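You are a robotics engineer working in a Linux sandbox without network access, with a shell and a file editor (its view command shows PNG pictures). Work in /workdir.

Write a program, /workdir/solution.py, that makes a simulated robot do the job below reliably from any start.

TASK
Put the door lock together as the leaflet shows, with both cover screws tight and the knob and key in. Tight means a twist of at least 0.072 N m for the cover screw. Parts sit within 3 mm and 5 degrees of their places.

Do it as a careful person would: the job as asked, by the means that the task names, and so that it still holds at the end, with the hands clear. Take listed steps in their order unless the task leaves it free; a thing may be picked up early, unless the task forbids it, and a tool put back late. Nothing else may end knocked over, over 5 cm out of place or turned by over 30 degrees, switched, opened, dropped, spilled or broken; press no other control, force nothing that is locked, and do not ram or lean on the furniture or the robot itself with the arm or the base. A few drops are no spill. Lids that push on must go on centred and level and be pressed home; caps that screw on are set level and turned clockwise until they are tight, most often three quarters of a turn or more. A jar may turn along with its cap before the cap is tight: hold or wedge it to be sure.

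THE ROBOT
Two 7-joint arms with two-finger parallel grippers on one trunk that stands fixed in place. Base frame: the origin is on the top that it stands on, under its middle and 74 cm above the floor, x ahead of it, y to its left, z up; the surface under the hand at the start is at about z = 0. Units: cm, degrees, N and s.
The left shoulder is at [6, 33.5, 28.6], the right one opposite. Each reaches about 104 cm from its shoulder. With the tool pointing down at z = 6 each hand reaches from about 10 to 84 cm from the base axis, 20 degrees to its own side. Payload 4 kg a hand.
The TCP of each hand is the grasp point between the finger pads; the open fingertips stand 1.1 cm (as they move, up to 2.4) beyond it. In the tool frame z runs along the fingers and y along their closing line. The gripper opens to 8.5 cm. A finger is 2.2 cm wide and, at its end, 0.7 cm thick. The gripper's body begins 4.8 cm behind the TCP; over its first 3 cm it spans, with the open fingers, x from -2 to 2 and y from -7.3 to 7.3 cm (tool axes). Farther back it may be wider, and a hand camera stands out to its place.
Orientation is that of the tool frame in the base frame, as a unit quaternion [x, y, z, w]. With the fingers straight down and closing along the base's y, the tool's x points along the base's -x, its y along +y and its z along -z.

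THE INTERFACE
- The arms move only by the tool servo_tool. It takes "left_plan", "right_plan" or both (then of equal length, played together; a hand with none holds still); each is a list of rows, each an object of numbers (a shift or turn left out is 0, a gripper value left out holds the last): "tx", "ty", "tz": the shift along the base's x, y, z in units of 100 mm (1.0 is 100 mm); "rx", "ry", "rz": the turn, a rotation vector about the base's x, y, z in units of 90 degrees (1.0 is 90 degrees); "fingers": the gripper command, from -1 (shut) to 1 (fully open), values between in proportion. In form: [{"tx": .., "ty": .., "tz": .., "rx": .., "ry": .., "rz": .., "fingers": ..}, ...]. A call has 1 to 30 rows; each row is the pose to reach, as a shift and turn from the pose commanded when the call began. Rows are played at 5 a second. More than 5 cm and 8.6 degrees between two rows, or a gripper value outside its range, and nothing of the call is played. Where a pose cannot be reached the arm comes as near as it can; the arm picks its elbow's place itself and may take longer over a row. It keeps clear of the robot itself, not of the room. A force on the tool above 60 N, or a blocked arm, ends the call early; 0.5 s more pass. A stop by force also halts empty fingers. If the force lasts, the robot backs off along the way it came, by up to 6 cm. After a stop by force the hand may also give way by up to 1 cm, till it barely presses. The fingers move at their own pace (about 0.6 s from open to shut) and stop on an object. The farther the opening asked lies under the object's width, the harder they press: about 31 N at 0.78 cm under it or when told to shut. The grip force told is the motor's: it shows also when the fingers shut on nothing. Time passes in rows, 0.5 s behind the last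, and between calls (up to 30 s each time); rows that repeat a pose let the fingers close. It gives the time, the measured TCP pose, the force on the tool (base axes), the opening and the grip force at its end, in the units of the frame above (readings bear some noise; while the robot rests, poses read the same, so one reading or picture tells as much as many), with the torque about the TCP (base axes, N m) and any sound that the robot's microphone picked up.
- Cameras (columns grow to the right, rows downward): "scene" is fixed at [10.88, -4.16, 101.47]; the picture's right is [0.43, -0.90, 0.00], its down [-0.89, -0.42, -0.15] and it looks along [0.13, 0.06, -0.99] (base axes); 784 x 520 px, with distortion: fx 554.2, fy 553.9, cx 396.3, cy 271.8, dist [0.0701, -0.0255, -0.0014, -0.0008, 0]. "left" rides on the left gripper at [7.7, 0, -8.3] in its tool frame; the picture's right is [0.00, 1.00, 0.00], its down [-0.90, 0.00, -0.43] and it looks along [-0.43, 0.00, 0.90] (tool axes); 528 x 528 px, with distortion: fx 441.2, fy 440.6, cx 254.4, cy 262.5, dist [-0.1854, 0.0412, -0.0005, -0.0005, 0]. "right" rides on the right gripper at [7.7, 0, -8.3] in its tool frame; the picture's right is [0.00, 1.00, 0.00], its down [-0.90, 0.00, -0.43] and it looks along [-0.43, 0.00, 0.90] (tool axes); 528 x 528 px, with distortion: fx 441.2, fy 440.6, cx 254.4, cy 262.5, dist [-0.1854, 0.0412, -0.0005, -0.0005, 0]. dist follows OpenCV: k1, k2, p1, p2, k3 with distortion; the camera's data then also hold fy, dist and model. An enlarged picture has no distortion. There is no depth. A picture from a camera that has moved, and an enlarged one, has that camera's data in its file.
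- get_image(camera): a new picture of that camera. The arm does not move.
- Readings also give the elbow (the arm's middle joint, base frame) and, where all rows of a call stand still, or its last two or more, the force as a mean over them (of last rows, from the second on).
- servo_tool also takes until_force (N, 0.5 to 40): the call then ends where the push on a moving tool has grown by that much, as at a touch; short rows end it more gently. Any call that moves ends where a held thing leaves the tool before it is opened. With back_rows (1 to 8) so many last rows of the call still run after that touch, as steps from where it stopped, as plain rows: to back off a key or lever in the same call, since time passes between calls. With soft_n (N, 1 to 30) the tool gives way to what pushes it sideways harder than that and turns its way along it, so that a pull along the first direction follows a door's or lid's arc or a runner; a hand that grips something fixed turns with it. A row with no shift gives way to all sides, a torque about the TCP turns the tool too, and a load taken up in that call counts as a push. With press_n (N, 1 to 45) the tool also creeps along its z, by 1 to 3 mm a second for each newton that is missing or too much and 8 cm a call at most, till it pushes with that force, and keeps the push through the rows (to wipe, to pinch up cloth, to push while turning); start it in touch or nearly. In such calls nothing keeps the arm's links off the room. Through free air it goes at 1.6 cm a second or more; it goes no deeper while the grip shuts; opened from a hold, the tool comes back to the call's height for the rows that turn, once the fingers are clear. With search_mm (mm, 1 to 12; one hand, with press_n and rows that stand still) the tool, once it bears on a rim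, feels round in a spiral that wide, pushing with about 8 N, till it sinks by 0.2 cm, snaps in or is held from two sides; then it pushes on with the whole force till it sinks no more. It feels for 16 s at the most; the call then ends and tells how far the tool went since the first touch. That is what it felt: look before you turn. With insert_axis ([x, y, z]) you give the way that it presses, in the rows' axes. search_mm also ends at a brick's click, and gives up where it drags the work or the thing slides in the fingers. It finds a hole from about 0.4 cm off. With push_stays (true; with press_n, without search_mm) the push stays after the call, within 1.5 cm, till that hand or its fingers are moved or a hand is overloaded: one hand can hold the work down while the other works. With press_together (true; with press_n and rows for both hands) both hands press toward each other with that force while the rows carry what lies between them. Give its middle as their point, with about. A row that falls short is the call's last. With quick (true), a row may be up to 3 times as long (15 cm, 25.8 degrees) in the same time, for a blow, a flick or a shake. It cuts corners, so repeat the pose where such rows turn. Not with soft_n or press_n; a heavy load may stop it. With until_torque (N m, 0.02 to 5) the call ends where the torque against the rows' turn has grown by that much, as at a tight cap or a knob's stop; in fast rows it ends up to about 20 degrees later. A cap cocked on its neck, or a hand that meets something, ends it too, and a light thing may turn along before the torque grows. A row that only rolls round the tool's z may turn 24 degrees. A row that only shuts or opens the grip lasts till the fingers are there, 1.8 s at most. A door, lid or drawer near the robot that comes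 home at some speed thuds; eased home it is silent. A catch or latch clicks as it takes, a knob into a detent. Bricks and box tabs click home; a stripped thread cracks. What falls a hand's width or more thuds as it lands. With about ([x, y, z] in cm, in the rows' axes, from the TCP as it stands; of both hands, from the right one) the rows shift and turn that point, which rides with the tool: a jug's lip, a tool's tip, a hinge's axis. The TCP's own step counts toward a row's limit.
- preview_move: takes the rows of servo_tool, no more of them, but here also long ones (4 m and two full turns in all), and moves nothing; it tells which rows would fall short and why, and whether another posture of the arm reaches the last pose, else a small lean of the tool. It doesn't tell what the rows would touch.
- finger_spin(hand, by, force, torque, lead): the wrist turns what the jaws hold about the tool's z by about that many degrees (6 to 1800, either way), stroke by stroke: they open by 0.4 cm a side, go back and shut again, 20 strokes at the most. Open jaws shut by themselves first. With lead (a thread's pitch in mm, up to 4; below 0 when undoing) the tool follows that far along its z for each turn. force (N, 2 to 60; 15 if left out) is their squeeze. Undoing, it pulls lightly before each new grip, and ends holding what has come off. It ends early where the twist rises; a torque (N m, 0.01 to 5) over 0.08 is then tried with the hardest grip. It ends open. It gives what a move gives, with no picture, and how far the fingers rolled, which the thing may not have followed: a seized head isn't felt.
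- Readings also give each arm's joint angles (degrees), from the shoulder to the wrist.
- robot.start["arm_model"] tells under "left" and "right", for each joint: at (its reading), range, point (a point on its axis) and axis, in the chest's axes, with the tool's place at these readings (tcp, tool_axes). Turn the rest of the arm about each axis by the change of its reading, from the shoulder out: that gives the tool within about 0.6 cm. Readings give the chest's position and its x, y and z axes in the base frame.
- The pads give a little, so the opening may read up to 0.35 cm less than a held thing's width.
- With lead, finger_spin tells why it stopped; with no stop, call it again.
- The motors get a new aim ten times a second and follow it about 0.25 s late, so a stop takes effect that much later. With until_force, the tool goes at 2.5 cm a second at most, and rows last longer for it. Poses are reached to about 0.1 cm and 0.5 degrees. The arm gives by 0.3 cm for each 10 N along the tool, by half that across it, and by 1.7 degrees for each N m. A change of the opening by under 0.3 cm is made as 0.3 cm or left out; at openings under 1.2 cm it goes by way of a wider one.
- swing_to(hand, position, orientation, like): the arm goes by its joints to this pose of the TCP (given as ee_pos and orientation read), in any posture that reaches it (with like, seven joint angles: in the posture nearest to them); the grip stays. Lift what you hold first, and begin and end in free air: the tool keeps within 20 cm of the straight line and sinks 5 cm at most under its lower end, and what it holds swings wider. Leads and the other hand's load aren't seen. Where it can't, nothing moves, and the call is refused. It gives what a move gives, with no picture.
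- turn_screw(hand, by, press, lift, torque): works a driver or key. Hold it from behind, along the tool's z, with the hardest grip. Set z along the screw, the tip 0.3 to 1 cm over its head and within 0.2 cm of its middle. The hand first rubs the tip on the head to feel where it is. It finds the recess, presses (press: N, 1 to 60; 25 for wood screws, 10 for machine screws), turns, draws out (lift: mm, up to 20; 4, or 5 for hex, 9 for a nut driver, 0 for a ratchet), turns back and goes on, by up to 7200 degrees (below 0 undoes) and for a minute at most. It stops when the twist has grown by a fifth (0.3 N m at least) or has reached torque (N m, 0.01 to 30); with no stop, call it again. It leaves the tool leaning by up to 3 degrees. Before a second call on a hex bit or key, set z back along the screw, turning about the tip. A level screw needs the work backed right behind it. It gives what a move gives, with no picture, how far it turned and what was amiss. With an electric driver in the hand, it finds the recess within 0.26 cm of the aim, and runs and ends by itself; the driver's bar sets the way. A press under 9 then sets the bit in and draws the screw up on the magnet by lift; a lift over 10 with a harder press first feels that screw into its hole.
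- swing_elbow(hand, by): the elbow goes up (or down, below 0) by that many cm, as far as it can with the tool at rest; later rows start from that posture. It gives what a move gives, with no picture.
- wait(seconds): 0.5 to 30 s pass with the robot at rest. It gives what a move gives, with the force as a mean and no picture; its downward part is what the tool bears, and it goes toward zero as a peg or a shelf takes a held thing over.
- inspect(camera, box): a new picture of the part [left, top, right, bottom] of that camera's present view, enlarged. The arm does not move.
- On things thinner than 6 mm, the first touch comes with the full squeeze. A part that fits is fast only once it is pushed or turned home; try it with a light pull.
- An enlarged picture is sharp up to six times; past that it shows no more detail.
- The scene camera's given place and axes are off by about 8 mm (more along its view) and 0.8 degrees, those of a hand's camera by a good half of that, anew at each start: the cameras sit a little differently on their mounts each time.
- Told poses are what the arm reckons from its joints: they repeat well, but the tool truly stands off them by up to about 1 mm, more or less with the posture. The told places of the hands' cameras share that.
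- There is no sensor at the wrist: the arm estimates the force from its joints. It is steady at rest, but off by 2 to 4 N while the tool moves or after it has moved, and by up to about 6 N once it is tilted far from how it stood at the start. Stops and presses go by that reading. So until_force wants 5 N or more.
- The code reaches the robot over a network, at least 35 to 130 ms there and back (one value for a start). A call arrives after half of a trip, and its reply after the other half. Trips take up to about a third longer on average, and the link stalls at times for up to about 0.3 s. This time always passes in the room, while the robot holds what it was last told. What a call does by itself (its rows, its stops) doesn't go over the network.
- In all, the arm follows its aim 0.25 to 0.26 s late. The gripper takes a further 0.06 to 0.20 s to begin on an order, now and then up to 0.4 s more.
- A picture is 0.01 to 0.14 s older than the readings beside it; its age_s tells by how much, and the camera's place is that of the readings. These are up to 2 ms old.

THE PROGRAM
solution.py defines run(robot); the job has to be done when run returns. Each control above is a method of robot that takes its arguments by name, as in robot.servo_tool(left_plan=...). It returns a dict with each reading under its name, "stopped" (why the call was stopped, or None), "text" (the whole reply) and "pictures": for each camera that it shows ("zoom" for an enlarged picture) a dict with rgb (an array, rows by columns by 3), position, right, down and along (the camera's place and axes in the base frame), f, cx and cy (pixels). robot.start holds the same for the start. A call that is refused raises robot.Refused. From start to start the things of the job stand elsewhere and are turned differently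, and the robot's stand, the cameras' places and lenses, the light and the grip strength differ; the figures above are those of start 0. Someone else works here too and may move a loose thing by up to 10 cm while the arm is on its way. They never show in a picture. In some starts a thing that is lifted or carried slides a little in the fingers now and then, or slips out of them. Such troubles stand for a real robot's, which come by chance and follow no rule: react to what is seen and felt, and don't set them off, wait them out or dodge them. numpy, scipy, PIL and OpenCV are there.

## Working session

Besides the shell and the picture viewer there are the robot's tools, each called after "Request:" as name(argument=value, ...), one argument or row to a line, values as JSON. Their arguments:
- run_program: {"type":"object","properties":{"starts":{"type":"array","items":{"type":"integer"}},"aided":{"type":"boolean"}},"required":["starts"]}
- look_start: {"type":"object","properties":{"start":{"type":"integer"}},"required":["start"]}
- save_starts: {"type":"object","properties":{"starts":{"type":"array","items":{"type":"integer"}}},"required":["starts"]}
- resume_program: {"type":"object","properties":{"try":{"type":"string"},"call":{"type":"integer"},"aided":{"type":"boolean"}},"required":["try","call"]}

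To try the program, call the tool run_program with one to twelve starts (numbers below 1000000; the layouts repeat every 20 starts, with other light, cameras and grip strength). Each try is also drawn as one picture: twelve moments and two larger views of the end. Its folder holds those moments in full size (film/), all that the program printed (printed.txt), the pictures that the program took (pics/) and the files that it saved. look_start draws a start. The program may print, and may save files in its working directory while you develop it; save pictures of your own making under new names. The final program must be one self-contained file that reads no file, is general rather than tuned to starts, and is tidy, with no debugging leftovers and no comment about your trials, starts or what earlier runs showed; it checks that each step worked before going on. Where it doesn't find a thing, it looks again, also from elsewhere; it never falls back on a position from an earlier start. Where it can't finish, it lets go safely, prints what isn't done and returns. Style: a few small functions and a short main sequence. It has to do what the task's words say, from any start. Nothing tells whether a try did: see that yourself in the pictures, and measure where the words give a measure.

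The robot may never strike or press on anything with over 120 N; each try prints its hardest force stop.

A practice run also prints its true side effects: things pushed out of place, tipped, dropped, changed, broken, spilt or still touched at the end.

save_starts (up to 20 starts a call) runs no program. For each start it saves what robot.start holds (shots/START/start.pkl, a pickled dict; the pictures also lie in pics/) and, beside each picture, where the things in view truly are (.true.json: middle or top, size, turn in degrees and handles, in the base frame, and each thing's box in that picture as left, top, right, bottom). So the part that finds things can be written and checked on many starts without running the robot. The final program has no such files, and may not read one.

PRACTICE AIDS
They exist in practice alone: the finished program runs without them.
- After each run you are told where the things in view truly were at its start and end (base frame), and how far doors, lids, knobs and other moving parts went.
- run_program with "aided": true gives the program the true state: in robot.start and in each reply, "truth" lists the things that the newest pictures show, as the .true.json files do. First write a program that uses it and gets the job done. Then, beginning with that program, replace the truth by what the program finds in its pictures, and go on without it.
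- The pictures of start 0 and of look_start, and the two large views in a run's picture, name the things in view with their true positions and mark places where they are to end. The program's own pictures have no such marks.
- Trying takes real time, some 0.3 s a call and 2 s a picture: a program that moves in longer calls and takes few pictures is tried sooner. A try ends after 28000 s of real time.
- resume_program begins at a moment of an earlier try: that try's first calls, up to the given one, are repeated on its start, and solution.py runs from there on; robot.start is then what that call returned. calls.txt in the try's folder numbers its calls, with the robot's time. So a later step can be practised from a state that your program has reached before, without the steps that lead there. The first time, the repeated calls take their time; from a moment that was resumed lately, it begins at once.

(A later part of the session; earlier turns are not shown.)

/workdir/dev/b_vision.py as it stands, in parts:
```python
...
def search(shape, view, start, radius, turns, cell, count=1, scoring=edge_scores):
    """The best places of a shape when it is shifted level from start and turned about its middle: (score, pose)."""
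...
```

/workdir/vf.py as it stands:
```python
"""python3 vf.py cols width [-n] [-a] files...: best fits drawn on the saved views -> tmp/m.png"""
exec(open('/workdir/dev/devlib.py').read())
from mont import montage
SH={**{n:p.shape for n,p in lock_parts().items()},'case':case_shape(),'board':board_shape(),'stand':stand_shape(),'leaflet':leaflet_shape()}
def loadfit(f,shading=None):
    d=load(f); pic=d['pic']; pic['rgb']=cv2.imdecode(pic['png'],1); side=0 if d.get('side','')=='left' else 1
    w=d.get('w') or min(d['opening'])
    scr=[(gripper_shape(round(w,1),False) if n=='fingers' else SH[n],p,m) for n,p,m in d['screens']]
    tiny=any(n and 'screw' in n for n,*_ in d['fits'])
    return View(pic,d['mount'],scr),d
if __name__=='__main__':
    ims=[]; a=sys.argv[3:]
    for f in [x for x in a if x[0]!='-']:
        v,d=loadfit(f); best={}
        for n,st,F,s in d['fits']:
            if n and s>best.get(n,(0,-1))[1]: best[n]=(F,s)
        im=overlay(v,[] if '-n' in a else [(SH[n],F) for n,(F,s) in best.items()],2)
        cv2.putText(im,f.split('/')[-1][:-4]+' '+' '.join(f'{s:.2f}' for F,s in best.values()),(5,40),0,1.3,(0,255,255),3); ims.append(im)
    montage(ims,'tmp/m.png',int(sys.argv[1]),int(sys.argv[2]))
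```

```bash
cd /workdir; f=runs/052_start61/log.txt; sed -n '222,300p' $f | grep -v STOP | cut -c1-150; echo ...; sed -n '384,420p;684,699p' $f | grep -v STOP | cut -c1-150
```

```text
[404] creep 3.55 True left [-0.   -0.11 -0.05] F [ 0.   1.3 -1.8]
[405] shut 4.71 40.9
[405] pick True w [3.75, 4.71]
[407]  reg  0.00 0.00 0.00 | 0.0 0.0 0.0
[408] measure 0.87 0.87 hand 0.03 0.01 0.02 | 0.5 -0.3 0.1  off -2.40 16.66 3.53 | 0.4 -0.3 -0.0 w 4.71
[412]  reg 0.89 0.90 -0.01 -0.00 0.01 | 0.0 0.0 -0.3
[413] measure 0.82 (5: 0.85) 0.84 hand -0.02 -0.04 -0.01 | -0.1 0.0 -0.0  off 0.01 0.08 5.01 | 0.0 0.1 0.4 w 4.71
[415]  reg 0.91 0.91 0.02 0.01 0.03 | 0.0 0.0 -0.1
[416] measure 0.83 (5: 0.84) 0.84 hand 0.05 -0.02 0.02 | 0.1 -0.5 0.1  off 0.02 -0.03 3.45 | 0.1 -0.4 -0.0 w 4.71
[418] creep 3.62 True left [0.09 0.01 0.08] F [ 2.3  0.  -1.8]
[419]  reg 0.86 0.86 -0.01 -0.01 -0.00 | -0.0 0.0 -0.1
[420] measure 0.87 0.86 hand 0.06 0.05 -0.02 | 0.2 -0.7 0.1  off 0.12 0.05 -0.04 | 0.1 -0.3 0.2 w 4.71
[423]  reg 0.88 0.88 -0.01 -0.01 0.00 | -0.0 0.0 0.1
[424] examine knob r 0.92 0.86 2.42 -2.63 0.55 | -0.0 -0.0 8.2 0.86
[424] ===== knob t 662.4
[424] PLAN key 13.56 4.36 0.17 | 0.1 0.0 1.8 -> [0.3 1.8] right hold 0 [179.8   0.    2.    1.1]
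[429] examine key r 0.96 0.96 13.59 4.38 0.21 | 0.0 0.0 1.1 0.96
[431] examine key r 0.94 0.94 13.56 4.38 0.22 | 0.1 0.0 2.1 0.94
[433] creep 3.01 True left [-0.01 -0.04 -0.  ] F [ 0.5  0.6 -0.4]
[434] shut 0.45 37.9
[434] pick True w [3.75, 0.45]
[437]  reg 0.86 0.87 -0.01 -0.03 -0.03 | -0.0 -0.0 0.1
[438] measure 0.77 (5: 0.89) 0.87 hand 0.06 -0.01 0.18 | 0.8 1.4 0.8  off 0.07 -0.10 4.35 | 0.3 1.6 0.8 w 0.45
[440]  reg 0.89 0.90 0.00 0.02 0.04 | 0.0 -0.0 0.0
[441] measure 0.87 0.83 hand 0.00 -0.01 -0.01 | -0.0 -0.0 -0.1  off -0.02 -0.03 2.65 | 0.2 0.2 -0.3 w 0.45
[443] creep 2.77 False left [-0.02 -0.02  0.37] F [-0.2  0.9  0. ]
[444] creep -0.30 True left [0.1  0.02 0.05] F [ 0.1  1.4 -0.7]
[445] creep 0.77 False left [-0.11 -0.03  0.42] F [ 2.3  1.3 -0.1]
[446] creep -0.30 True left [ 0.02 -0.02 -0.  ] F [-1.   0.  -1.7]
[447] creep 0.72 False left [-0.03  0.04  0.41] F [0.  0.3 0.9]
[448] creep -0.30 True left [0.08 0.02 0.01] F [ 0.  -0.1 -1.3]
[449] creep 0.72 False left [0.12 0.01 0.42] F [1.2 1.6 0.6]
[450] creep -0.30 True left [-0.08 -0.    0.04] F [-0.3  1.  -1.3]
[451] creep 0.76 False left [0.01 0.03 0.44] F [ 0.4 -0.2 -0.6]
[452] creep -0.30 True left [-0.02 -0.04 -0.02] F [ 1.8 -0.9 -1.9]
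[453] creep 0.72 False left [ 0.02 -0.06  0.43] F [ 1.   0.4 -1.3]
[454] creep -0.30 True left [-0.03  0.07 -0.04] F [ 2.4  1.3 -2.1]
[455] creep 0.69 False left [0.02 0.06 0.43] F [ 1.6  1.7 -0.4]
[456] creep -0.30 True left [-0.03 -0.06 -0.01] F [-0.1  1.9 -2. ]
[457] creep 0.72 False left [-0.03 -0.04  0.43] F [ 1.1  0.  -1.5]
[458] creep -0.30 True left [0.07 0.07 0.  ] F [ 1.6  0.4 -2.4]
[459] creep 0.73 False left [ 0.07 -0.03  0.43] F [ 2.4  0.5 -2.3]
[460] creep -0.30 True left [-0.09  0.02  0.01] F [ 4.5  0.1 -2.6]
[461] creep 0.74 False left [-0.01 -0.01  0.44] F [ 1.3 -0.2  0.2]
[462]  reg 0.75 0.75 -0.02 -0.01 0.01 | 0.0 -0.0 -0.0
[463] measure 0.92 0.92 hand 0.02 -0.02 -0.01 | 0.1 -0.3 -0.1  off -0.00 -0.02 0.27 | 0.1 -0.0 -0.2 w 0.45
[466] travel r [29.  -4.5 12.6] err 0.41 0.4 [ 52  22   1 116   1  41 -54] drift 1
[467]  reg 0.12 0.15 0.00 0.00 0.00 | -0.0 -0.0 0.0
[468] measure 0.87 0.87 hand -0.05 -0.02 -0.00 | -0.3 0.6 0.5  off -0.06 0.09 4.60 | -0.2 0.9 0.7 w 0.45
[470]  reg 0.15 0.19 0.00 0.00 0.00 | -0.0 -0.0 0.0
[471] measure 0.68 (5: 0.83) 0.77 hand -0.30 0.02 0.15 | 0.3 7.0 0.5  off -0.39 -0.02 2.81 | 0.2 7.2 0.4 w 0.45
[473] creep 2.83 False left [0.08 0.02 1.5 ] F [ 1.1  1.1 -0.1]
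[474] creep -0.30 True left [-0.03 -0.01  0.03] F [ 1.8 -0.1 -1.5]
[475] creep 1.88 False left [-0.01  0.02  1.54] F [ 0.3  0.2 -1. ]
[476] creep -0.30 True left [-0.09 -0.09 -0.04] F [-1.9  0.3 -1.8]
[477] creep 1.80 False left [-0.09 -0.01  1.55] F [-0.7  0.6 -0.5]
[478] creep -0.30 True left [ 0.17 -0.03 -0.05] F [ 0.8 -1.  -0.8]
[479] creep 1.80 False left [ 0.13 -0.06  1.53] F [ 0.6 -1.5 -0.6]
[480] creep -0.30 True left [-0.08  0.01 -0.04] F [-0.2  1.5 -0.9]
[481] creep 1.79 False left [-0.06  0.04  1.54] F [1.4 1.2 0.9]
[482] creep -0.30 True left [ 0.02 -0.12 -0.04] F [ 0.7 -1.9 -1.8]
[483] creep 1.80 False left [ 0.02 -0.13  1.54] F [ 1.8 -0.1 -0.1]
[484] creep -0.30 True left [0.03 0.2  0.  ] F [ 0.8  1.9 -3. ]
...
[556]  reg 0.21 0.27 0.00 0.00 0.00 | -0.0 -0.0 0.0
[557] measure 0.85 0.83 hand 0.04 0.03 -0.00 | 0.3 -0.9 -0.1  off 0.02 0.02 1.03 | 0.2 -0.8 -0.2 w 0.45
[561] creep 3.99 True left [-0.06  0.02  0.11] F [ 0.5 -1.2  1.8]
[563] PLAN key 13.52 4.41 0.18 | 0.1 0.0 2.0 -> [0.3 1.8] left hold 0 [180.1   0.    2.    1.5]
[571] examine key l 0.90 0.96 13.52 4.35 0.20 | 0.0 0.0 1.3 0.96
[573] examine key l 0.90 0.89 13.50 4.36 0.21 | 0.0 0.0 0.7 0.89
[575] creep 2.98 True left [-0.04  0.04  0.05] F [-1.1  0.6  2.2]
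[576] shut 0.45 37.2
[576] pick True w [0.45, 2.07]
[579]  reg 0.16 0.28 0.00 -0.00 -0.00 | 0.0 -0.0 0.0
[580] measure 0.83 0.85 hand 0.02 -0.01 -0.01 | -0.5 1.0 -0.4  off 0.01 0.00 4.12 | -0.5 0.9 -0.1 w 0.45
[582]  reg 0.16 0.27 0.00 -0.00 -0.00 | 0.0 -0.0 0.0
[583] measure 0.89 0.89 hand -0.03 -0.02 -0.00 | -0.1 0.1 0.4  off -0.07 -0.08 2.75 | -0.2 0.1 0.3 w 0.45
[585] creep 2.81 False left [ 0.06 -0.01  0.8 ] F [-1.4  0.3  2.6]
[586] creep -0.30 True left [-0.04 -0.    0.05] F [0.  0.1 0. ]
[587] creep 1.20 False left [-0.06  0.03  0.86] F [-2.  0.  2.]
[588] creep -0.30 True left [-0.03  0.01 -0.  ] F [-3.3  0.1  0.8]
[589] creep 1.16 False left [-0.06 -0.01  1.11] F [-1.   1.1  0.8]
[590] creep -0.30 True left [ 0.08 -0.01 -0.06] F [ 0.5 -1.6  0.8]
[591] creep 1.35 False left [ 0.09 -0.04  0.86] F [-1.1  1.3  2.7]
[592] creep -0.30 True left [-0.09  0.   -0.  ] F [-2.2  1.3  0.8]
[593] creep 1.16 False left [-0.05  0.03  1.13] F [-1.6  0.3  0.7]
[594] creep -0.30 True left [ 0.02 -0.07  0.03] F [-1.1 -2.6  0. ]
[595] creep 1.46 False left [ 0.02 -0.06  1.06] F [-1.3 -0.4  2.8]
[596] creep -0.30 True left [-0.02  0.13  0.  ] F [-1.  -0.1 -1.2]
[597] creep 1.36 False left [0.04 0.1  1.05] F [0.  2.2 0.3]
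[598] creep -0.30 True left [-0.   -0.09  0.06] F [-1.5 -0.2  0.4]
[599] creep 1.41 False left [-0.06 -0.08  0.99] F [-0.4 -1.3  0.2]
[600] creep -0.30 True left [0.05 0.08 0.06] F [-1.5  0.6  0.7]
[845] PLAN key 13.47 4.38 0.22 | 0.1 0.0 1.3 -> [0.3 1.8] right hold 0 [-0.   0.   2.   2.4]
[849] examine key r 0.94 0.91 13.48 4.42 0.20 | 0.1 0.0 1.0 0.91
[851] examine key r 0.87 0.86 13.48 4.43 0.22 | 0.1 0.0 0.6 0.86
[853] creep 2.97 True left [-0.05  0.06  0.02] F [ 0.7 -0.6 -0.9]
[854] shut 0.45 37.6
[854] pick True w [2.01, 0.45]
[857]  reg 0.51 0.51 0.00 0.00 0.00 | 0.0 0.0 0.0
[858] measure 0.77 (5: 0.79) 0.79 hand -0.00 -0.07 -0.01 | -0.6 -0.3 0.2  off 0.03 -0.05 4.15 | -0.5 -0.4 0.3 w 0.45
[860]  reg 0.76 0.79 -0.09 0.08 0.06 | -0.0 0.0 0.5
[861] measure 0.74 (5: 0.78) 0.78 hand 0.07 0.01 -0.00 | -0.0 -0.0 0.1  off 0.10 -0.09 2.55 | -0.2 0.4 -0.6 w 0.45
[863] creep 2.84 True left [ 0.   -0.04  0.08] F [ 0.4 -1.1 -1.8]
[864]  reg 0.78 0.79 -0.02 0.01 -0.04 | 0.0 0.0 -0.1
[865] measure 0.86 0.86 hand -0.07 -0.01 -0.00 | -0.2 0.4 -0.1  off -0.02 -0.07 0.01 | -0.3 0.2 -0.0 w 0.45
[868]  reg 0.76 0.76 -0.01 -0.02 -0.03 | -0.0 0.0 0.1
[869] examine key r 0.79 0.76 0.43 1.81 0.07 | 0.0 -0.0 -1.4 0.76
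[869] ===== key t 1148.4
```

```bash
cd /workdir; ls runs/052_start61/fits | awk -F_ '$1>=437' | tr '\n' ' ' | cut -c1-1200; echo; python3 vf.py 3 500 runs/052_start61/fits/{441_me0,462_rg0,467_rg0,470_rg0,579_rg0,857_rg0}.pkl; cat runs/052_start61/printed.txt | cut -c1-300 | tail
```

```text
437_rg0.pkl 438_me0.pkl 440_rg0.pkl 441_me0.pkl 462_rg0.pkl 463_me0.pkl 467_rg0.pkl 468_me0.pkl 470_rg0.pkl 471_me0.pkl 492_rg0.pkl 493_me0.pkl 497_rg0.pkl 498_me0.pkl 501_rg0.pkl 502_me0.pkl 504_rg0.pkl 505_me0.pkl 526_rg0.pkl 527_me0.pkl 531_rg0.pkl 532_me0.pkl 534_rg0.pkl 535_me0.pkl 556_rg0.pkl 557_me0.pkl 571_ex0.pkl 573_ex0.pkl 579_rg0.pkl 580_me0.pkl 582_rg0.pkl 583_me0.pkl 604_rg0.pkl 605_me0.pkl 609_rg0.pkl 610_me0.pkl 612_rg0.pkl 613_me0.pkl 634_rg0.pkl 635_me0.pkl 639_rg0.pkl 640_me0.pkl 642_rg0.pkl 643_me0.pkl 664_rg0.pkl 665_me0.pkl 669_rg0.pkl 670_me0.pkl 672_rg0.pkl 673_me0.pkl 694_rg0.pkl 695_me0.pkl 706_ex0.pkl 708_ex0.pkl 714_rg0.pkl 715_me0.pkl 717_rg0.pkl 718_me0.pkl 739_rg0.pkl 740_me0.pkl 744_rg0.pkl 745_me0.pkl 747_rg0.pkl 748_me0.pkl 769_rg0.pkl 770_me0.pkl 774_rg0.pkl 775_me0.pkl 777_rg0.pkl 778_me0.pkl 799_rg0.pkl 800_me0.pkl 804_rg0.pkl 805_me0.pkl 807_rg0.pkl 808_me0.pkl 829_rg0.pkl 830_me0.pkl 845_ex0.pkl 849_ex0.pkl 851_ex0.pkl 857_rg0.pkl 858_me0.pkl 860_rg0.pkl 861_me0.pkl 864_rg0.pkl 865_me0.pkl 868_rg0.pkl 869_ex0.pkl 

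all done
```

View /workdir/tmp/m.png

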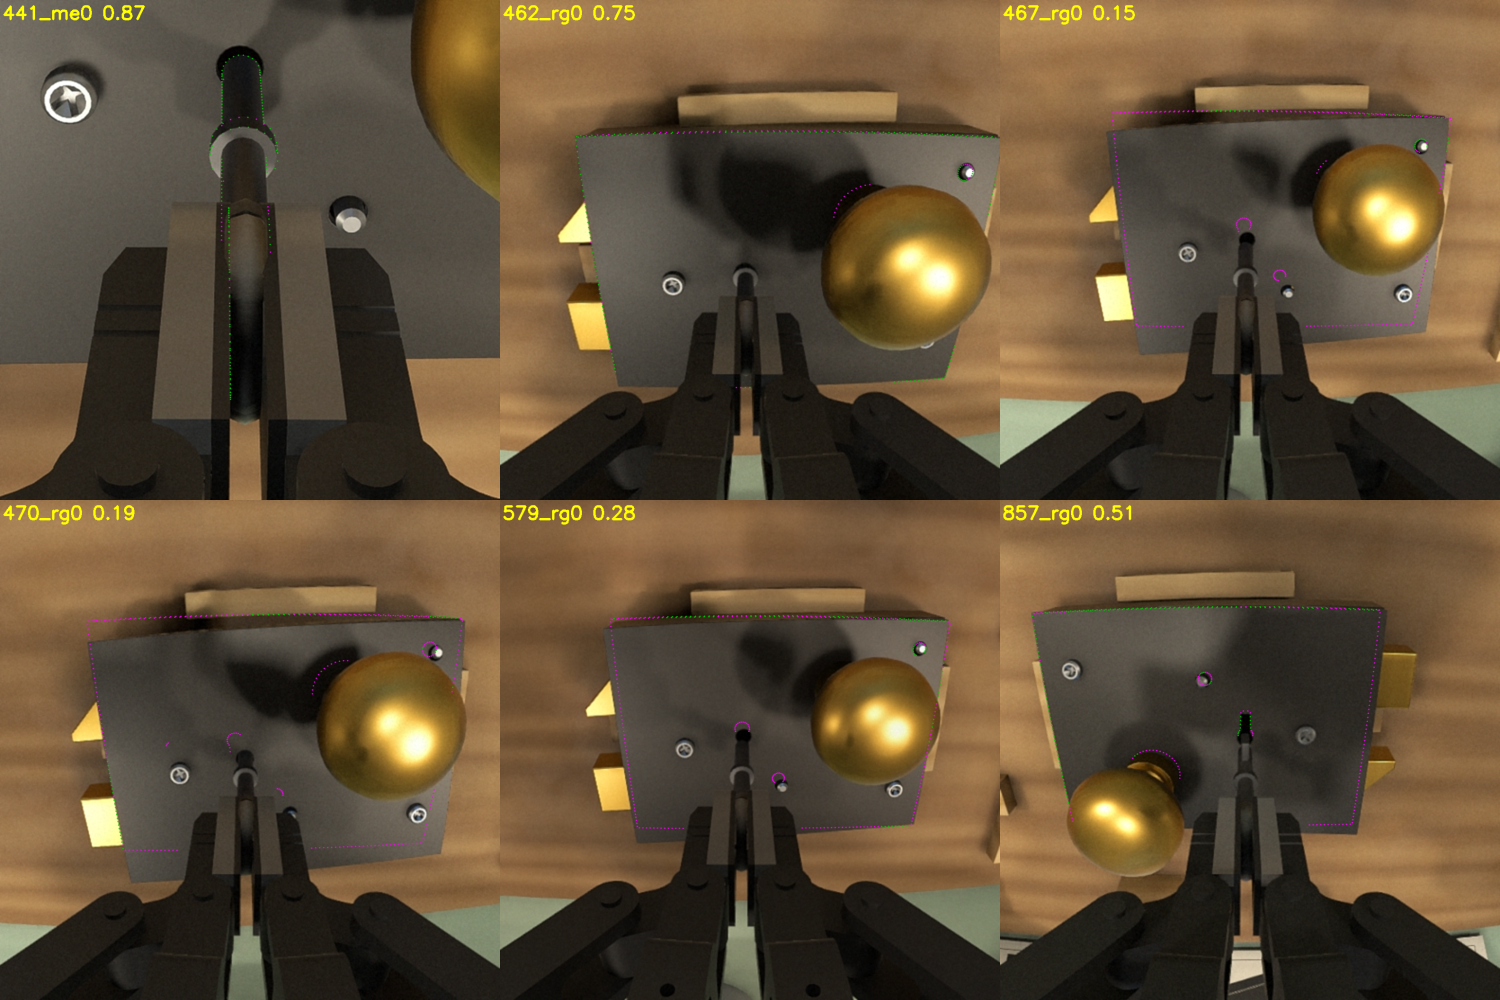

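```bash
cd /workdir; sed -n 1,135p dev/c_shapes.py
```

```text
# ---------------------------------------------------------------- the lock (z up; the bolts come out toward +y)

FLOOR, RIM, PIN_TOP, PLATE = 0.4, 2.3, 2.9, 0.25
PIVOT, CORNER_PIN, HUB, KEYHOLE = (-2.4, 0.0), (4.2, -6.2), (2.4, -2.7), (0.3, 1.8)
SCREW_HOLES = [(0.0, 4.5), (-3.0, -5.8)]
BOARD_TOP = 1.0
DRIVER_HOME = shift(13, -25, 0.6)


def case_shape():
    shape = Shape(0.25)
    wall = [(-5.5, -7.5), (5.5, -7.5), (5.5, 7.5), (3.38, 7.5), (3.38, 7.21), (5.21, 7.21), (5.21, -7.21),
            (-5.21, -7.21), (-5.21, 7.21), (-3.78, 7.21), (-3.78, 7.5), (-5.5, 7.5)]
    shape.loop(wall, RIM)
    shape.path(wall[3:11], FLOOR)
    for x, y in wall:
        shape.line((x, y, FLOOR), (x, y, RIM))
    shape.prism(rectangle(-1.03, 1.43, 7.21, 7.5), FLOOR, RIM)
    for sides in [(-5.5, -5.21, -7.5, 7.5), (5.21, 5.5, -7.5, 7.5), (-5.5, 5.5, -7.5, -7.21),
                  (-5.5, -3.78, 7.21, 7.5), (3.38, 5.5, 7.21, 7.5)]:
        shape.slab(rectangle(*sides), 0, RIM)
    shape.slab(rectangle(-5.5, 5.5, -7.5, 7.5), 0, FLOOR)
    shape.ring(*HUB, 0.76, FLOOR)
    shape.ring(*KEYHOLE, 0.38, FLOOR)
    for hole in SCREW_HOLES:
        shape.post(*hole, 0.59, FLOOR, RIM, rims=[RIM])
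        shape.ring(*hole, 0.265, RIM)
    for pin in (PIVOT, CORNER_PIN):
        shape.post(*pin, 0.25, FLOOR, PIN_TOP - 0.1)
        shape.ring(*pin, 0.155, PIN_TOP)
    for x in (1.42, 2.87):
        shape.prism(rectangle(x, x + 0.51, 2.95, 3.7), FLOOR, 1.65)
    return shape


def bolt_shape():
    shape = Shape(0.15)
    shape.prism(rectangle(-0.99, 0.99, -0.99, 6.3), 0, 0.3)
    shape.prism(rectangle(-1.29, 1.29, 6.3, 9.2), 0, 1.68)
    shape.ring(0, 0, 0.325, 0.3)
    shape.post(0, 3, 0.2, 0.3, 1.5, rims=[1.5])
    return shape


def pin_shape():
    """The pin on the bolt's tail."""
    shape = Shape(0.05)
    shape.post(0, 3, 0.2, 0.3, 1.5, rims=[1.5])
    return shape


def lever_shape():
    shape = Shape(0.12)
    side = np.r_[circle(0.364, -0.5, 0.4), [(1.1, 1.4)], circle(0.7, 3.8, 0.4)]
    corners = np.r_[side, side * (-1, 1)]
    outline = corners[ConvexHull(corners).vertices]
    shape.loop(outline, 0)
    shape.loop(outline, 0.3)
    shape.slab(outline, 0, 0.3)
    shape.ring(0, 0, 0.3, 0.3)
    shape.loop(rectangle(-0.5, 0.5, 2.4, 3.6), 0.3)
    return shape


def follower_shape():
    shape = Shape(0.08)
    shape.post(0, 0, 0.7, 0, 0.35, rims=[0])
    shape.post(0, 0, 0.9, 0.35, 2.15, rims=[0.35, 2.15])
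    shape.post(0, 0, 0.7, 2.15, 2.45, rims=[2.15, 2.45])
    shape.loop(rectangle(-0.435, 0.435, -0.435, 0.435), 2.45)
    for x in (-1.16, 0.66):
        shape.prism(rectangle(x, x + 0.5, -0.94, -0.31), 0.35, 1.05)
    return shape


def latch_shape():
    shape = Shape(0.15)
    shape.prism(rectangle(-1.86, 1.86, -2.37, 2.37), 0, 0.98, solid=False)
    shape.prism(rectangle(-1.34, 1.34, -1.82, 1.82), 0, 0.98, solid=False)
    for sides in [(-1.86, -1.34, -2.37, 2.37), (1.34, 1.86, -2.37, 2.37),
                  (-1.86, 1.86, -2.37, -1.82), (-1.86, 1.86, 1.82, 2.37)]:
        shape.slab(rectangle(*sides), 0, 0.98)
    shape.tube((0, 2.37, 0.62), (0, 5.6, 0.62), 0.34)
    shape.slab(rectangle(-0.23, 0.23, 2.37, 5.7), 0.39, 0.85)
    shape.slab(rectangle(-0.5, 0.5, 5.8, 8.2), 0.1, 1.15)
    shape.prism([(-0.85, 8.2), (0.85, 8.2), (0.85, 9.56), (-0.56, 11), (-0.85, 11)], 0, 1.7)
    return shape


def cover_shape():
    shape = Shape(0.2)
    shape.prism(rectangle(-5.5, 5.5, -7.5, 7.5), 0, PLATE)
    for hole in (*SCREW_HOLES, PIVOT, CORNER_PIN):
        shape.ring(*hole, 0.3, PLATE)
    shape.post(*HUB, 1.29, PLATE, 1.37, rims=[PLATE, 1.37])
    shape.ring(*HUB, 0.73, 1.37)
    x, y = KEYHOLE
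    shape.loop([*np.roll(circle(x, y, 0.345), 9, axis=0)[:19], (x - 1.18, y + 0.21), (x - 1.18, y - 0.21)], PLATE)
    return shape


def screw_shape():
    shape = Shape(0.06)
    shape.ring(0, 0, 0.165, 0)
    shape.post(0, 0, 0.235, 0.125, 1.8, rims=[0.125])
    shape.post(0, 0, 0.425, 1.8, 2.1, rims=[1.8])
    shape.ring(0, 0, 0.36, 2.2)
    shape.slab(circle(0, 0, 0.36, 10), 2.1, 2.2)
    shape.slab(circle(0, 0, 0.165, 10), 0, 0.125)
    return shape


def knob_shape():
    shape = Shape(0.12, tolerance=0.07)
    shape.prism(rectangle(-0.4, 0.4, -0.4, 0.4), 0, 3.26)
    shape.post(0, 0, 1.1, 3.26, 3.6, rims=[3.26])
    shape.slab(circle(0, 0, 0.8, 10), 3.6, 4.4)
    shape.ball((0, 0, 6), (2.4, 2.4, 1.7))
    return shape


def spindle_shape():
    """The end of the knob's square spindle, as far as the hand that holds the knob sees it."""
    shape, corners = Shape(0.04, tolerance=0.015), rectangle(-0.4, 0.4, -0.4, 0.4)
    shape.loop(corners, 0)
    for x, y in corners:
        shape.line((x, y, 0), (x, y, 0.6))
    shape.slab(corners, 0, 1.5)
    return shape


def key_shape():
    shape = Shape(0.1)
```

```bash
cd /workdir; cat dev/t65.py | cut -c1-200; for r in runs/04[0-9]_* runs/05[0-9]_*; do [ -f $r/state_key.pkl ] && { echo -n "${r#runs/} "; awk '/===== knob/{f=1} f&&/measure/{n++; if(n==1){printf "dz %s ", $(NF-14)}} f&&/creep 2\.[5-9]/&&n>0{printf "%s ", $0; exit}' $r/log.txt | cut -c1-70; echo; }; done | grep -v '^$' | head -60
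```

```text
import sys,re,glob,collections
out=collections.defaultdict(list)
for f in sorted(sum((glob.glob(f'runs/{r}_*/log.txt') for r in sys.argv[1:]),[])):
    part=None; held=False; seq=[]
    def flush():
        global seq
        if seq: out[part.rstrip(' 123')].append((f.split('/')[1][4:].replace('start',''),seq))
        seq=[]
    for l in open(f):
        m=re.search(r'PLAN (\D+\d?) -?\d',l)
        if m: flush(); part=m[1].strip(); held=False
        if 'pick True' in l: held=True; meas=False
        if held and 'measure' in l: flush(); meas=True
        m=re.search(r'creep (-?[\d.]+) (\w+) left \[\s*(\S+)\s+(\S+)\s+([^\s\]]+)\s*\]',l)
        if m and held and meas and float(m[1])>0:
            seq.append(round(float(m[5])-(0.15 if seq else 0.1),2))
        if '=====' in l: flush(); held=False
for p,L in out.items():
    single=sorted(s[0] for _,s in L if len(s)==1)
    print(p,len(L),'single',single[:1],single[len(single)//2:][:1],single[-1:])
    for n,s in L:
        if len(s)>1 and not (p=='key' and n=='72' and s[0]>0.3): print('   ',n,*s)
043_start14 dz -0.01 [572] creep 2.90 True left [-0.06  0.02  0.12] F [0.  0.4 5. 
043_start16 dz 0.00 [503] creep 2.86 True left [0.07 0.05 0.09] F [1.4 0.8 4.6] 
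043_start17 dz 0.00 [466] creep 2.84 False left [0.07 0.01 0.13] F [ 0.7 -1.3  1.8
043_start18 dz -0.01 [483] creep 2.80 False left [0.03 0.03 0.16] F [ 1.6 -0.5 -0.
043_start6 dz 0.00 [544] creep 2.87 True left [-0.05 -0.02  0.13] F [ 0.7 -0.8  4
048_start40 dz 0.00 [442] creep 2.83 True left [-0.04  0.05  0.08] F [ 0.1 -1.7  4
048_start41 dz 0.01 [803] creep 2.81 True left [-0.03 -0.01  0.12] F [-1.9  1.5  2
048_start42 dz 0.00 [457] creep 2.80 True left [-0.02 -0.01  0.02] F [-1.4  1.1  1
048_start43 dz -0.00 [526] creep 2.81 True left [0.04 0.03 0.1 ] F [-0.2 -0.3  5.7
048_start44 dz -0.04 [834] creep 2.78 True left [ 0.04 -0.01  0.08] F [ 0.2 -0.5  
048_start47 dz -0.00 [513] creep 2.81 True left [-0.04 -0.08  0.1 ] F [-0.8  2.3  
048_start48 dz -0.01 [439] creep 2.85 False left [-0.05 -0.04  0.06] F [-1.1 -1.1 
050_start66 dz -0.00 [490] creep 2.83 True left [-0.03  0.01  0.08] F [ 0.  -1.3  
050_start69 dz -0.00 [481] creep 2.82 False left [0.   0.03 0.14] F [-0.9  0.  -1.
050_start70 dz -0.00 [573] creep 2.86 False left [0.03 0.03 0.14] F [-1.1  1.4  3.
050_start71 dz -0.00 [593] creep 2.81 True left [-0.05 -0.02  0.16] F [ 0.9 -1.6  
050_start73 dz 0.18 [526] creep 2.77 False left [-0.03 -0.03  0.35] F [-2.   0.6  
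050_start74 dz -0.00 [544] creep 2.83 False left [ 0.04 -0.01  0.42] F [-1.7  2.4 
050_start75 dz -0.00 [434] creep 2.78 True left [0.02 0.01 0.1 ] F [-0.2 -1.   4.8
052_start61 dz 0.18 [443] creep 2.77 False left [-0.02 -0.02  0.37] F [-0.2  0.9  
052_start65 dz -0.01 [497] creep 2.80 True left [ 0.01 -0.05  0.14] F [-1.8 -0.5  
052_start76 dz -0.00 [473] creep 2.84 True left [-0.03  0.01  0.13] F [ 2.6 -1.8  
052_start77 dz -0.00 [440] creep 2.81 False left [ 0.   -0.01  0.11] F [-0.3  0.4 
052_start78 dz -0.00 [443] creep 2.87 True left [-0.06  0.01  0.11] F [ 0.5 -2.8  
052_start79 dz 0.01 [451] creep 2.87 True left [ 0.01 -0.03  0.13] F [-0.3  0.6  4
```

```bash
cd /workdir; cat > dev/t70.py <<'EOF'
import sys,re,glob
for f in sorted(sum((glob.glob(f'runs/{r}_*/log.txt') for r in sys.argv[1:]),[])):
    part=None; pend=None; touched=False
    for l in open(f):
        m=re.search(r'PLAN (\D+\d?) -?\d',l)
        if m: part=m[1].strip(); pend=None; touched=False
        m=re.search(r'^\[(\d+)\] measure (.*) hand (\S+) (\S+) (\S+) \| (\S+) (\S+) (\S+)',l)
        if m and abs(float(m[5]))>0.1 and not touched: pend=(pend or '')+f' [{m[1]}] {m[2]} d {m[3]} {m[4]} {m[5]} r {m[6]} {m[7]};'
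        elif m: pass
        m=re.search(r'creep (-?[\d.]+) (\w+) left \[\s*(\S+)\s+(\S+)\s+([^\s\]]+)\s*\]',l)
        if m and pend and float(m[1])>0:
            print(f.split('/')[1][:3],f.split('/')[1][9:],part,pend[:150],'->',m[2],m[5]); pend=None; touched=True
EOF
python3 dev/t70.py 043 048 050 052 | cut -c1-190
```

```text
043 11 dead bolt  [84] 0.92 0.92 d 0.03 -0.06 0.14 r -1.0 0.3; -> True 0.14
043 11 latch  [221] 0.43 (56: 0.75) 0.32 d -0.07 -0.09 -0.12 r -0.8 4.7; -> False 1.07
043 13 dead bolt  [92] 0.35 (56: 0.79) 0.40 d 0.06 0.15 1.90 r -10.9 -1.0; -> False 1.15
043 13 dead bolt  [215] 0.45 (56: 0.73) 0.20 d 0.03 -0.05 1.71 r -11.3 -0.0; -> True 0.08
043 16 screw 2  [378] 0.75 (7: 0.88) 0.50 d -0.09 0.17 -0.15 r 4.7 -0.2; -> False 0.41
043 17 dead bolt  [102] 0.87 0.86 d 0.01 -0.07 0.17 r -0.9 -0.3; -> False 0.07
043 18 driver  [408] 0.69 (56: 0.89) 0.14 d -0.10 0.00 -0.21 r -0.0 0.3; -> False 6.67
043 19 dead bolt  [90] 0.42 (56: 0.95) 0.38 d -0.04 0.41 2.02 r -10.5 -1.1; [95] 0.95 0.94 d -0.04 0.08 -0.23 r 1.9 0.3; [98] 0.96 0.96 d -0.02 -0.04 0.39 r -2.4 0.1; -> False 1.53
043 19 screw 1  [425] 0.42 (7: 0.74) 0.35 d 0.06 0.08 0.13 r 3.0 -0.0; -> True -0.02
043 6 screw 1  [306] 0.41 (7: 0.51) 0.47 d 0.19 0.06 0.43 r 0.1 -0.0; [311] 0.44 (7: 0.76) 0.49 d -0.22 -0.05 -0.47 r -0.9 -0.0; -> False 0.39
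048 41 latch  [219] 0.71 (5: 0.80) 0.77 d -0.03 -0.01 0.20 r -1.2 -2.7; -> False 0.35
048 41 cover  [268] 0.22 (59: 0.44) 0.32 d -0.27 -0.15 0.19 r 3.1 3.5; [271] 0.35 (59: 0.57) 0.13 d 0.18 0.09 -0.51 r -1.0 -3.7; [274] 0.48 (5: 0.86) 0.86 d 0.22 0 -> True 0.13
048 41 screw 1  [391] 0.51 (7: 0.69) 0.53 d 0.06 -0.02 0.12 r -3.6 -0.0; -> True 0.05
048 41 screw 2  [480] 0.42 (7: 0.62) 0.38 d 0.26 0.03 0.43 r 2.4 -0.1; [485] 0.50 (7: 0.82) 0.55 d -0.25 -0.02 -0.41 r -1.7 0.1; [492] 0.51 (7: 0.78) 0.54 d 0.06 -0. -> False 0.51
048 41 driver  [702] 0.61 (59: 0.92) 0.17 d -0.10 -0.09 -0.62 r -0.1 0.1; -> True 0.07
048 42 cover  [236] 0.20 (5: 0.73) 0.73 d 0.14 0.08 -0.52 r -1.1 -0.4; -> True 0.09
048 43 screw 2  [338] 0.48 (7: 0.58) 0.51 d 0.17 0.10 0.37 r 3.2 0.0; [343] 0.40 (7: 0.78) 0.58 d -0.18 -0.13 -0.38 r -2.0 0.1; -> False 0.35
048 44 dead bolt  [190] 0.82 0.87 d -0.10 -0.06 0.17 r -0.7 -0.4; -> True 0.06
048 44 driver  [776] 0.56 (5: 0.75) 0.75 d 0.02 -0.01 -0.40 r 0.1 -0.1; [778] 0.75 (5: 0.93) 0.93 d -0.13 0.02 -0.18 r -0.1 0.3; -> False 0.14
048 45 dead bolt  [89] 0.54 (5: 0.77) 0.76 d -0.03 -0.17 0.15 r -0.9 -0.2; -> True 0.12
048 45 latch  [241] 0.48 (59: 0.84) 0.49 d -0.04 -0.22 0.13 r -1.0 3.9; -> False 0.21
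048 45 screw 1  [332] 0.44 (7: 0.57) 0.45 d 0.17 0.00 0.37 r 1.9 -0.0; [337] 0.47 (7: 0.80) 0.56 d -0.18 -0.07 -0.39 r -3.2 0.0; -> True 0.02
048 47 dead bolt  [81] 0.57 (5: 0.80) 0.72 d -0.03 -0.18 0.19 r -1.2 0.4; -> True -0.01
048 47 driver  [444] 0.72 (5: 0.95) 0.95 d -0.03 0.03 -0.32 r 0.1 -0.0; -> True 0.1
048 47 knob  [476] 0.76 (5: 0.85) 0.70 d 0.24 -0.56 0.18 r -4.3 -1.8; -> False 0.1
050 66 latch  [231] 0.56 (5: 0.80) 0.77 d -0.04 -0.05 0.33 r -4.3 -0.3; -> False 0.57
050 69 lever 2  [146] 0.44 0.89 d 0.04 0.10 -0.14 r 2.3 -0.3; -> False 0.91
050 69 latch  [224] 0.61 (5: 0.83) 0.62 d 0.13 0.01 0.14 r 0.8 -1.7; -> False 1.34
050 69 screw 2  [352] 0.57 (7: 0.77) 0.55 d 0.18 -0.11 0.38 r -2.1 -0.0; [355] 0.63 (7: 0.81) 0.59 d -0.15 0.07 -0.29 r 2.6 0.0; -> True 0.02
050 70 screw 2  [462] 0.46 (7: 0.77) 0.50 d -0.08 -0.03 -0.17 r 0.7 -0.1; -> False 0.38
050 71 lever 1  [105] 0.62 0.90 d -0.10 -0.04 -0.22 r 3.2 -0.0; -> True 0.07
050 71 latch  [219] 0.46 (5: 0.80) 0.67 d 0.01 0.02 0.15 r -0.4 0.7; -> False 0.22
050 71 knob  [507] 0.80 (5: 0.90) 0.83 d -0.57 0.45 0.20 r 3.0 4.2; [512] 0.64 (5: 0.88) 0.88 d 0.62 -0.46 -0.15 r -2.8 -4.3; -> True 0.12
050 72 key  [839] 0.68 (5: 0.78) 0.73 d -0.25 -0.04 0.16 r -0.3 3.7; -> False 1.15
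050 72 key  [914] 0.00 (59: 0.83) 0.43 d -1.05 1.30 -0.36 r 12.8 10.0; -> False 2.21
050 73 latch  [227] 0.60 (59: 0.72) 0.10 d -0.00 0.20 0.20 r 0.0 3.7; -> False 1.09
050 73 driver  [455] 0.68 (59: 0.90) 0.10 d -0.39 -0.07 -0.47 r -0.0 1.2; -> False 5.48
050 73 key  [521] 0.69 (5: 0.83) 0.83 d 0.18 -0.08 0.18 r 0.4 -1.5; -> False 0.35
050 74 screw 2  [422] 0.42 (7: 0.79) 0.38 d 0.05 0.13 0.11 r 1.4 0.0; -> True 0.06
050 74 knob  [505] 0.85 (5: 0.93) 0.88 d 0.77 0.11 0.21 r 0.6 -4.9; [510] 0.62 (5: 0.80) 0.80 d -0.66 -0.06 -0.12 r -0.5 4.2; -> True 0.16
050 75 dead bolt  [94] 0.44 (5: 0.84) 0.69 d -0.09 -0.09 0.18 r -1.1 -0.5; -> False 0.1
052 61 key  [438] 0.77 (5: 0.89) 0.87 d 0.06 -0.01 0.18 r 0.8 1.4; -> False 0.37
052 62 lever 2  [163] 0.87 0.87 d 0.04 0.01 -0.13 r 1.8 -0.0; -> True -0.05
052 65 dead bolt  [90] 0.78 0.88 d -0.01 -0.00 -0.44 r 3.0 -0.2; [97] 0.83 (5: 0.85) 0.83 d 0.02 0.02 -0.12 r 0.7 0.2; -> True 0.04
052 76 knob  [415] 0.77 (5: 0.91) 0.77 d 0.46 -0.69 0.25 r -4.9 -3.8; -> True 0.14
052 77 dead bolt  [90] 0.34 (5: 0.79) 0.64 d -0.11 -0.03 0.18 r -1.2 -0.2; [93] 0.69 (5: 0.78) 0.52 d -0.01 0.05 -0.14 r 1.0 0.1; -> True 0.06
052 78 latch  [229] 0.67 (5: 0.77) 0.62 d -0.01 -0.05 0.18 r -0.9 -2.7; -> False 0.55
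```

```bash
cd /workdir; cat dev/d_arm.py | sed -n 1,191p
```

```text
# ---------------------------------------------------------------- the arms

DOWN = pose(pitch=180)
FULL_OPENING, HIGH = 8.5, 32.0
UPPER_ARM, FOREARM, WRIST = 42.1, 31.4, 31.0
EASY_ANGLES = np.array([0, 35, 0, 80, 0, 60, 0])
EASY_SPANS = np.array([150, 50, 150, 61, 115, 52, 155])


def fingertip(opening):
    """How far the fingertips stand beyond the TCP."""
    return np.sqrt(32.5 - (opening / 2 - 0.6) ** 2) - 3.28


@functools.cache
def gripper_shape(opening, with_wrist=True):
    shape, tip = Shape(0.5), fingertip(opening)
    for side in (-1, 1):
        inner = side * opening / 2
        shape.slab(rectangle(-1.1, 1.1, inner, inner + side * 0.7), tip - 3.75, tip)
        shape.slab(rectangle(-1.1, 1.1, inner + side * 0.7, inner + side * 1.3), tip - 3.75, tip - 0.6)
        shape.solid(np.r_[level(rectangle(-1.4, 1.4, inner, inner + side * 1.6), tip - 3.6),
                          level(rectangle(-2, 2, inner, inner + side * 3.1), tip - 5.5),
                          level(rectangle(-2, 2, side * 2, side * 7.3), -7.8)])
    shape.spacing = 1.5
    shape.slab(rectangle(-2, 2, -4.3, 4.3), -9, -4.8)
    if with_wrist:
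        shape.slab(rectangle(-5.7, 10, -2, 2), -12, -7.5)
        shape.slab(rectangle(0, 7.5, -4.5, 4.5), -16, -13)
        shape.slab(circle(0, 0, 4.4, 10), -WRIST, -7.8)
        shape.solid(np.r_[level(circle(0, 0, 5, 10), 8 - WRIST), level(circle(0, 0, 10, 10), -WRIST),
                          level(circle(0, 0, 6, 10), -8 - WRIST)])
    return shape


def yaw_and_lean(tool):
    """An orientation as a turn about the vertical from DOWN and a lean (rotation vector) on top of that."""
    _, _, z, w = Rotation.from_matrix((tool @ DOWN)[:3, :3]).as_quat()
    yaw = np.degrees(2 * np.arctan2(z, w))
    return yaw, as_six(pose(yaw=-yaw) @ tool @ DOWN)[3:]


class Dropped(Exception):
    """The thing in a hand has left it."""


class Hand:
    """One arm with its gripper and camera."""

    def __init__(self, robot, side):
        self.robot, self.side, self.reading = robot, side, robot.start
        arm = robot.start["arm_model"][side]
        self.shoulder = np.add(robot.start["chest position"], arm["point"][1])
        self.sign = 1 if side == "left" else -1
        self.lens = View(robot.start["pictures"][side])
        self.told_mount = inv(self.pose) @ self.lens.told
        self.mount, self.board_pose, self.load, self.hold = np.eye(4), None, None, None

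    def read(self, name):
        return np.array(self.reading[f"{self.side}_{name}"], float)

    @property
    def pose(self):
        out = shift(*self.read("ee_pos"))
        out[:3, :3] = Rotation.from_quat(self.read("orientation")).as_matrix()
        return out

    @property
    def opening(self):
        return float(self.read("grip_width"))

    @property
    def eye(self):
        """The camera's pose in the tool frame."""
        return self.told_mount @ self.mount

    def posture(self, tool):
        """The joint angles for a pose of the tool, with the elbow straight up."""
        span = carry(tool, (0, 0, -WRIST)) - self.shoulder
        reach, sign = norm(span), self.sign
        bend = np.arccos(np.clip((reach ** 2 - UPPER_ARM ** 2 - FOREARM ** 2) / (2 * UPPER_ARM * FOREARM), -1, 1))
        lean = np.arccos(span[2] / reach) - np.arctan2(FOREARM * np.sin(bend), UPPER_ARM + FOREARM * np.cos(bend))
        lean, bend = np.degrees([lean, bend])
        wrist = pose(yaw=heading(span), pitch=lean + bend).T @ tool
        return np.array([-sign * heading(span), lean, 0, bend, sign * heading(wrist[:, 2]), tilt_of(wrist),
                         -sign * heading(wrist[2])])

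    def strains(self, poses):
        """How far each joint goes from its easy angle at these poses; past 1 it is close to its limit."""
        return (np.abs([self.posture(tool) - EASY_ANGLES for tool in poses]) / EASY_SPANS).max(axis=0)

    def way(self, start, end, step=3.0):
        """Poses a row apart from start to end, in an arc around the shoulder, turning the way that the wrist can."""
        ends = []
        for tool in (start, end):
            out, (yaw, lean) = tool[:3, 3] - self.shoulder, yaw_and_lean(tool)
            ends.append(np.r_[norm(out[:2]), heading(out), out[2], yaw, lean])
        change = ends[1] - ends[0]
        change[3] = wrap(change[3])
        turns = [change[3]] if abs(change[3]) < 10 else [change[3], change[3] - 360 * np.sign(change[3])]
        ways = []
        for change[3] in turns:
            length = norm([change[0], np.radians(change[1]) * max(ends[0][0], ends[1][0]), change[2]])
            count = int(max(length / step, norm(change[3:]) / min(2.5 * step, 7.5))) + 1
            ways.append([shift(*self.shoulder) @ pose(yaw=bearing) @ pose((radius, 0, z), yaw - bearing)
                         @ motion([0, 0, 0, *lean]) @ DOWN
                         for radius, bearing, z, yaw, *lean in np.linspace(ends[0], ends[0] + change, count + 1)[1:]])
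        return min(ways, key=lambda poses: np.maximum(self.strains(poses), 0.8).sum() + 0.001 * len(poses))

    def rows(self, poses, base, opening=None):
        rows = []
        for tool in poses:
            values = np.r_[(tool - base)[:3, 3] / 10, as_six(tool @ inv(base))[3:] / 90]
            rows.append(dict(zip(("tx", "ty", "tz", "rx", "ry", "rz"), values.tolist())))
            if opening is not None:
                rows[-1]["fingers"] = float(np.clip(2 * opening / FULL_OPENING - 1, -1, 1))
        return {f"{self.side}_plan": rows}

    def play(self, poses, opening=None, **options):
        """Runs through the poses and tells whether nothing stopped the arm."""
        base = self.pose
        for first in range(0, len(poses), 22):
            batch = poses[first:first + 22]
            self.reading = self.robot.servo_tool(**self.rows(batch, base, opening), **options)
            if self.load and not self.hold.fits(self.opening):
                raise Dropped(f"the {self.load.name} has slipped out of the hand")
            if self.reading["stopped"]:
                return False
            base = batch[-1]
        return True

    def can_follow(self, poses):
        """Whether the arm can keep to these poses, or nearly."""
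        text = self.robot.preview_move(**self.rows(poses[::-(len(poses) // 25 + 1)][::-1], self.pose))["text"]
        return all(float(cm) < 1.5 for cm in re.findall(r"short by ([\d.]+) cm", text))

    def move(self, target, step=3.0, opening=None, **options):
        return self.play(self.way(self.pose, target, step), opening, **options)

    def swing_above(self, target):
        """Goes by the joints, if they can, to an easy pose high above the target, with the elbow upright."""
        if self.pose[2, 3] < HIGH - 1:
            self.move(raised(self.pose, HIGH - self.pose[2, 3]))
        inward, high = (self.shoulder - target[:3, 3]) * (1, 1, 0), raised(target, max(0, HIGH - target[2, 3]))
        above = min((shift(*share * inward) @ high for share in (0, 0.1, 0.2, 0.3)),
                    key=lambda tool: max(self.strains([tool]).max(), 0.95))
        with contextlib.suppress(self.robot.Refused):
            self.reading = self.robot.swing_to(hand=self.side, position=above[:3, 3].tolist(),
                                               orientation=Rotation.from_matrix(above[:3, :3]).as_quat().tolist(),
                                               like=self.posture(above).tolist())

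    def is_at(self, target):
        off = as_six(inv(target) @ self.pose)
        return norm(off[:3]) < 0.5 and norm(off[3:]) < 3

    def creep(self, targets, force=6.0):
        """Goes slowly through the targets and tells whether it got there without meeting anything."""
        legs = itertools.pairwise([self.pose, *targets])
        return self.play([tool for start, end in legs for tool in self.way(start, end, 0.25)], until_force=force)

    def feel_in(self):
        """Feels around for the way in under the load, and presses the load down till it sinks no more."""
        self.play([self.pose] * 3, press_n=8, search_mm=2, insert_axis=[0.0, 0.0, -1.0])

    def set_opening(self, opening):
        self.play([self.pose], opening)

    def run_driver(self):
        """Runs the driver in the hand on the screw under its tip and tells whether it ended with the screw tight."""
        self.reading = self.robot.turn_screw(hand=self.side, by=3600, press=10, lift=4, torque=0.12)
        return "twist has grown" in (self.reading["stopped"] or "")

    def aiming_at(self, point, distance, yaw, pitch=0.0):
        """The tool's pose that has the point in the middle of the camera's view."""
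        turned = pose(yaw=yaw, pitch=pitch) @ DOWN
        return shift(*(point - carry(turned @ self.eye, (0, 0, distance)))) @ turned

    def picture(self, points=None, margin=0.0):
        """A picture from the hand's camera, enlarged around the points (base frame) if there are any."""
        if points is None:
            return self.robot.get_image(camera=self.side)["pictures"][self.side]
        in_camera = carry(inv(self.pose @ self.eye), points)
        pixels = np.clip(self.lens.project(in_camera), 0, self.lens.size)
        low, high = pixels.min(axis=0), pixels.max(axis=0)
        rim = margin * self.lens.focal[0] / max(in_camera[:, 2].mean(), 5)
        half = np.clip((high - low).max() / 2 + rim, 44, self.lens.size.min() / 2)
        middle = np.clip((low + high) / 2, half, self.lens.size - half)
        box = np.r_[middle - half, middle + half].round().astype(int).tolist()
        return self.robot.inspect(camera=self.side, box=box)["pictures"]["zoom"]
```

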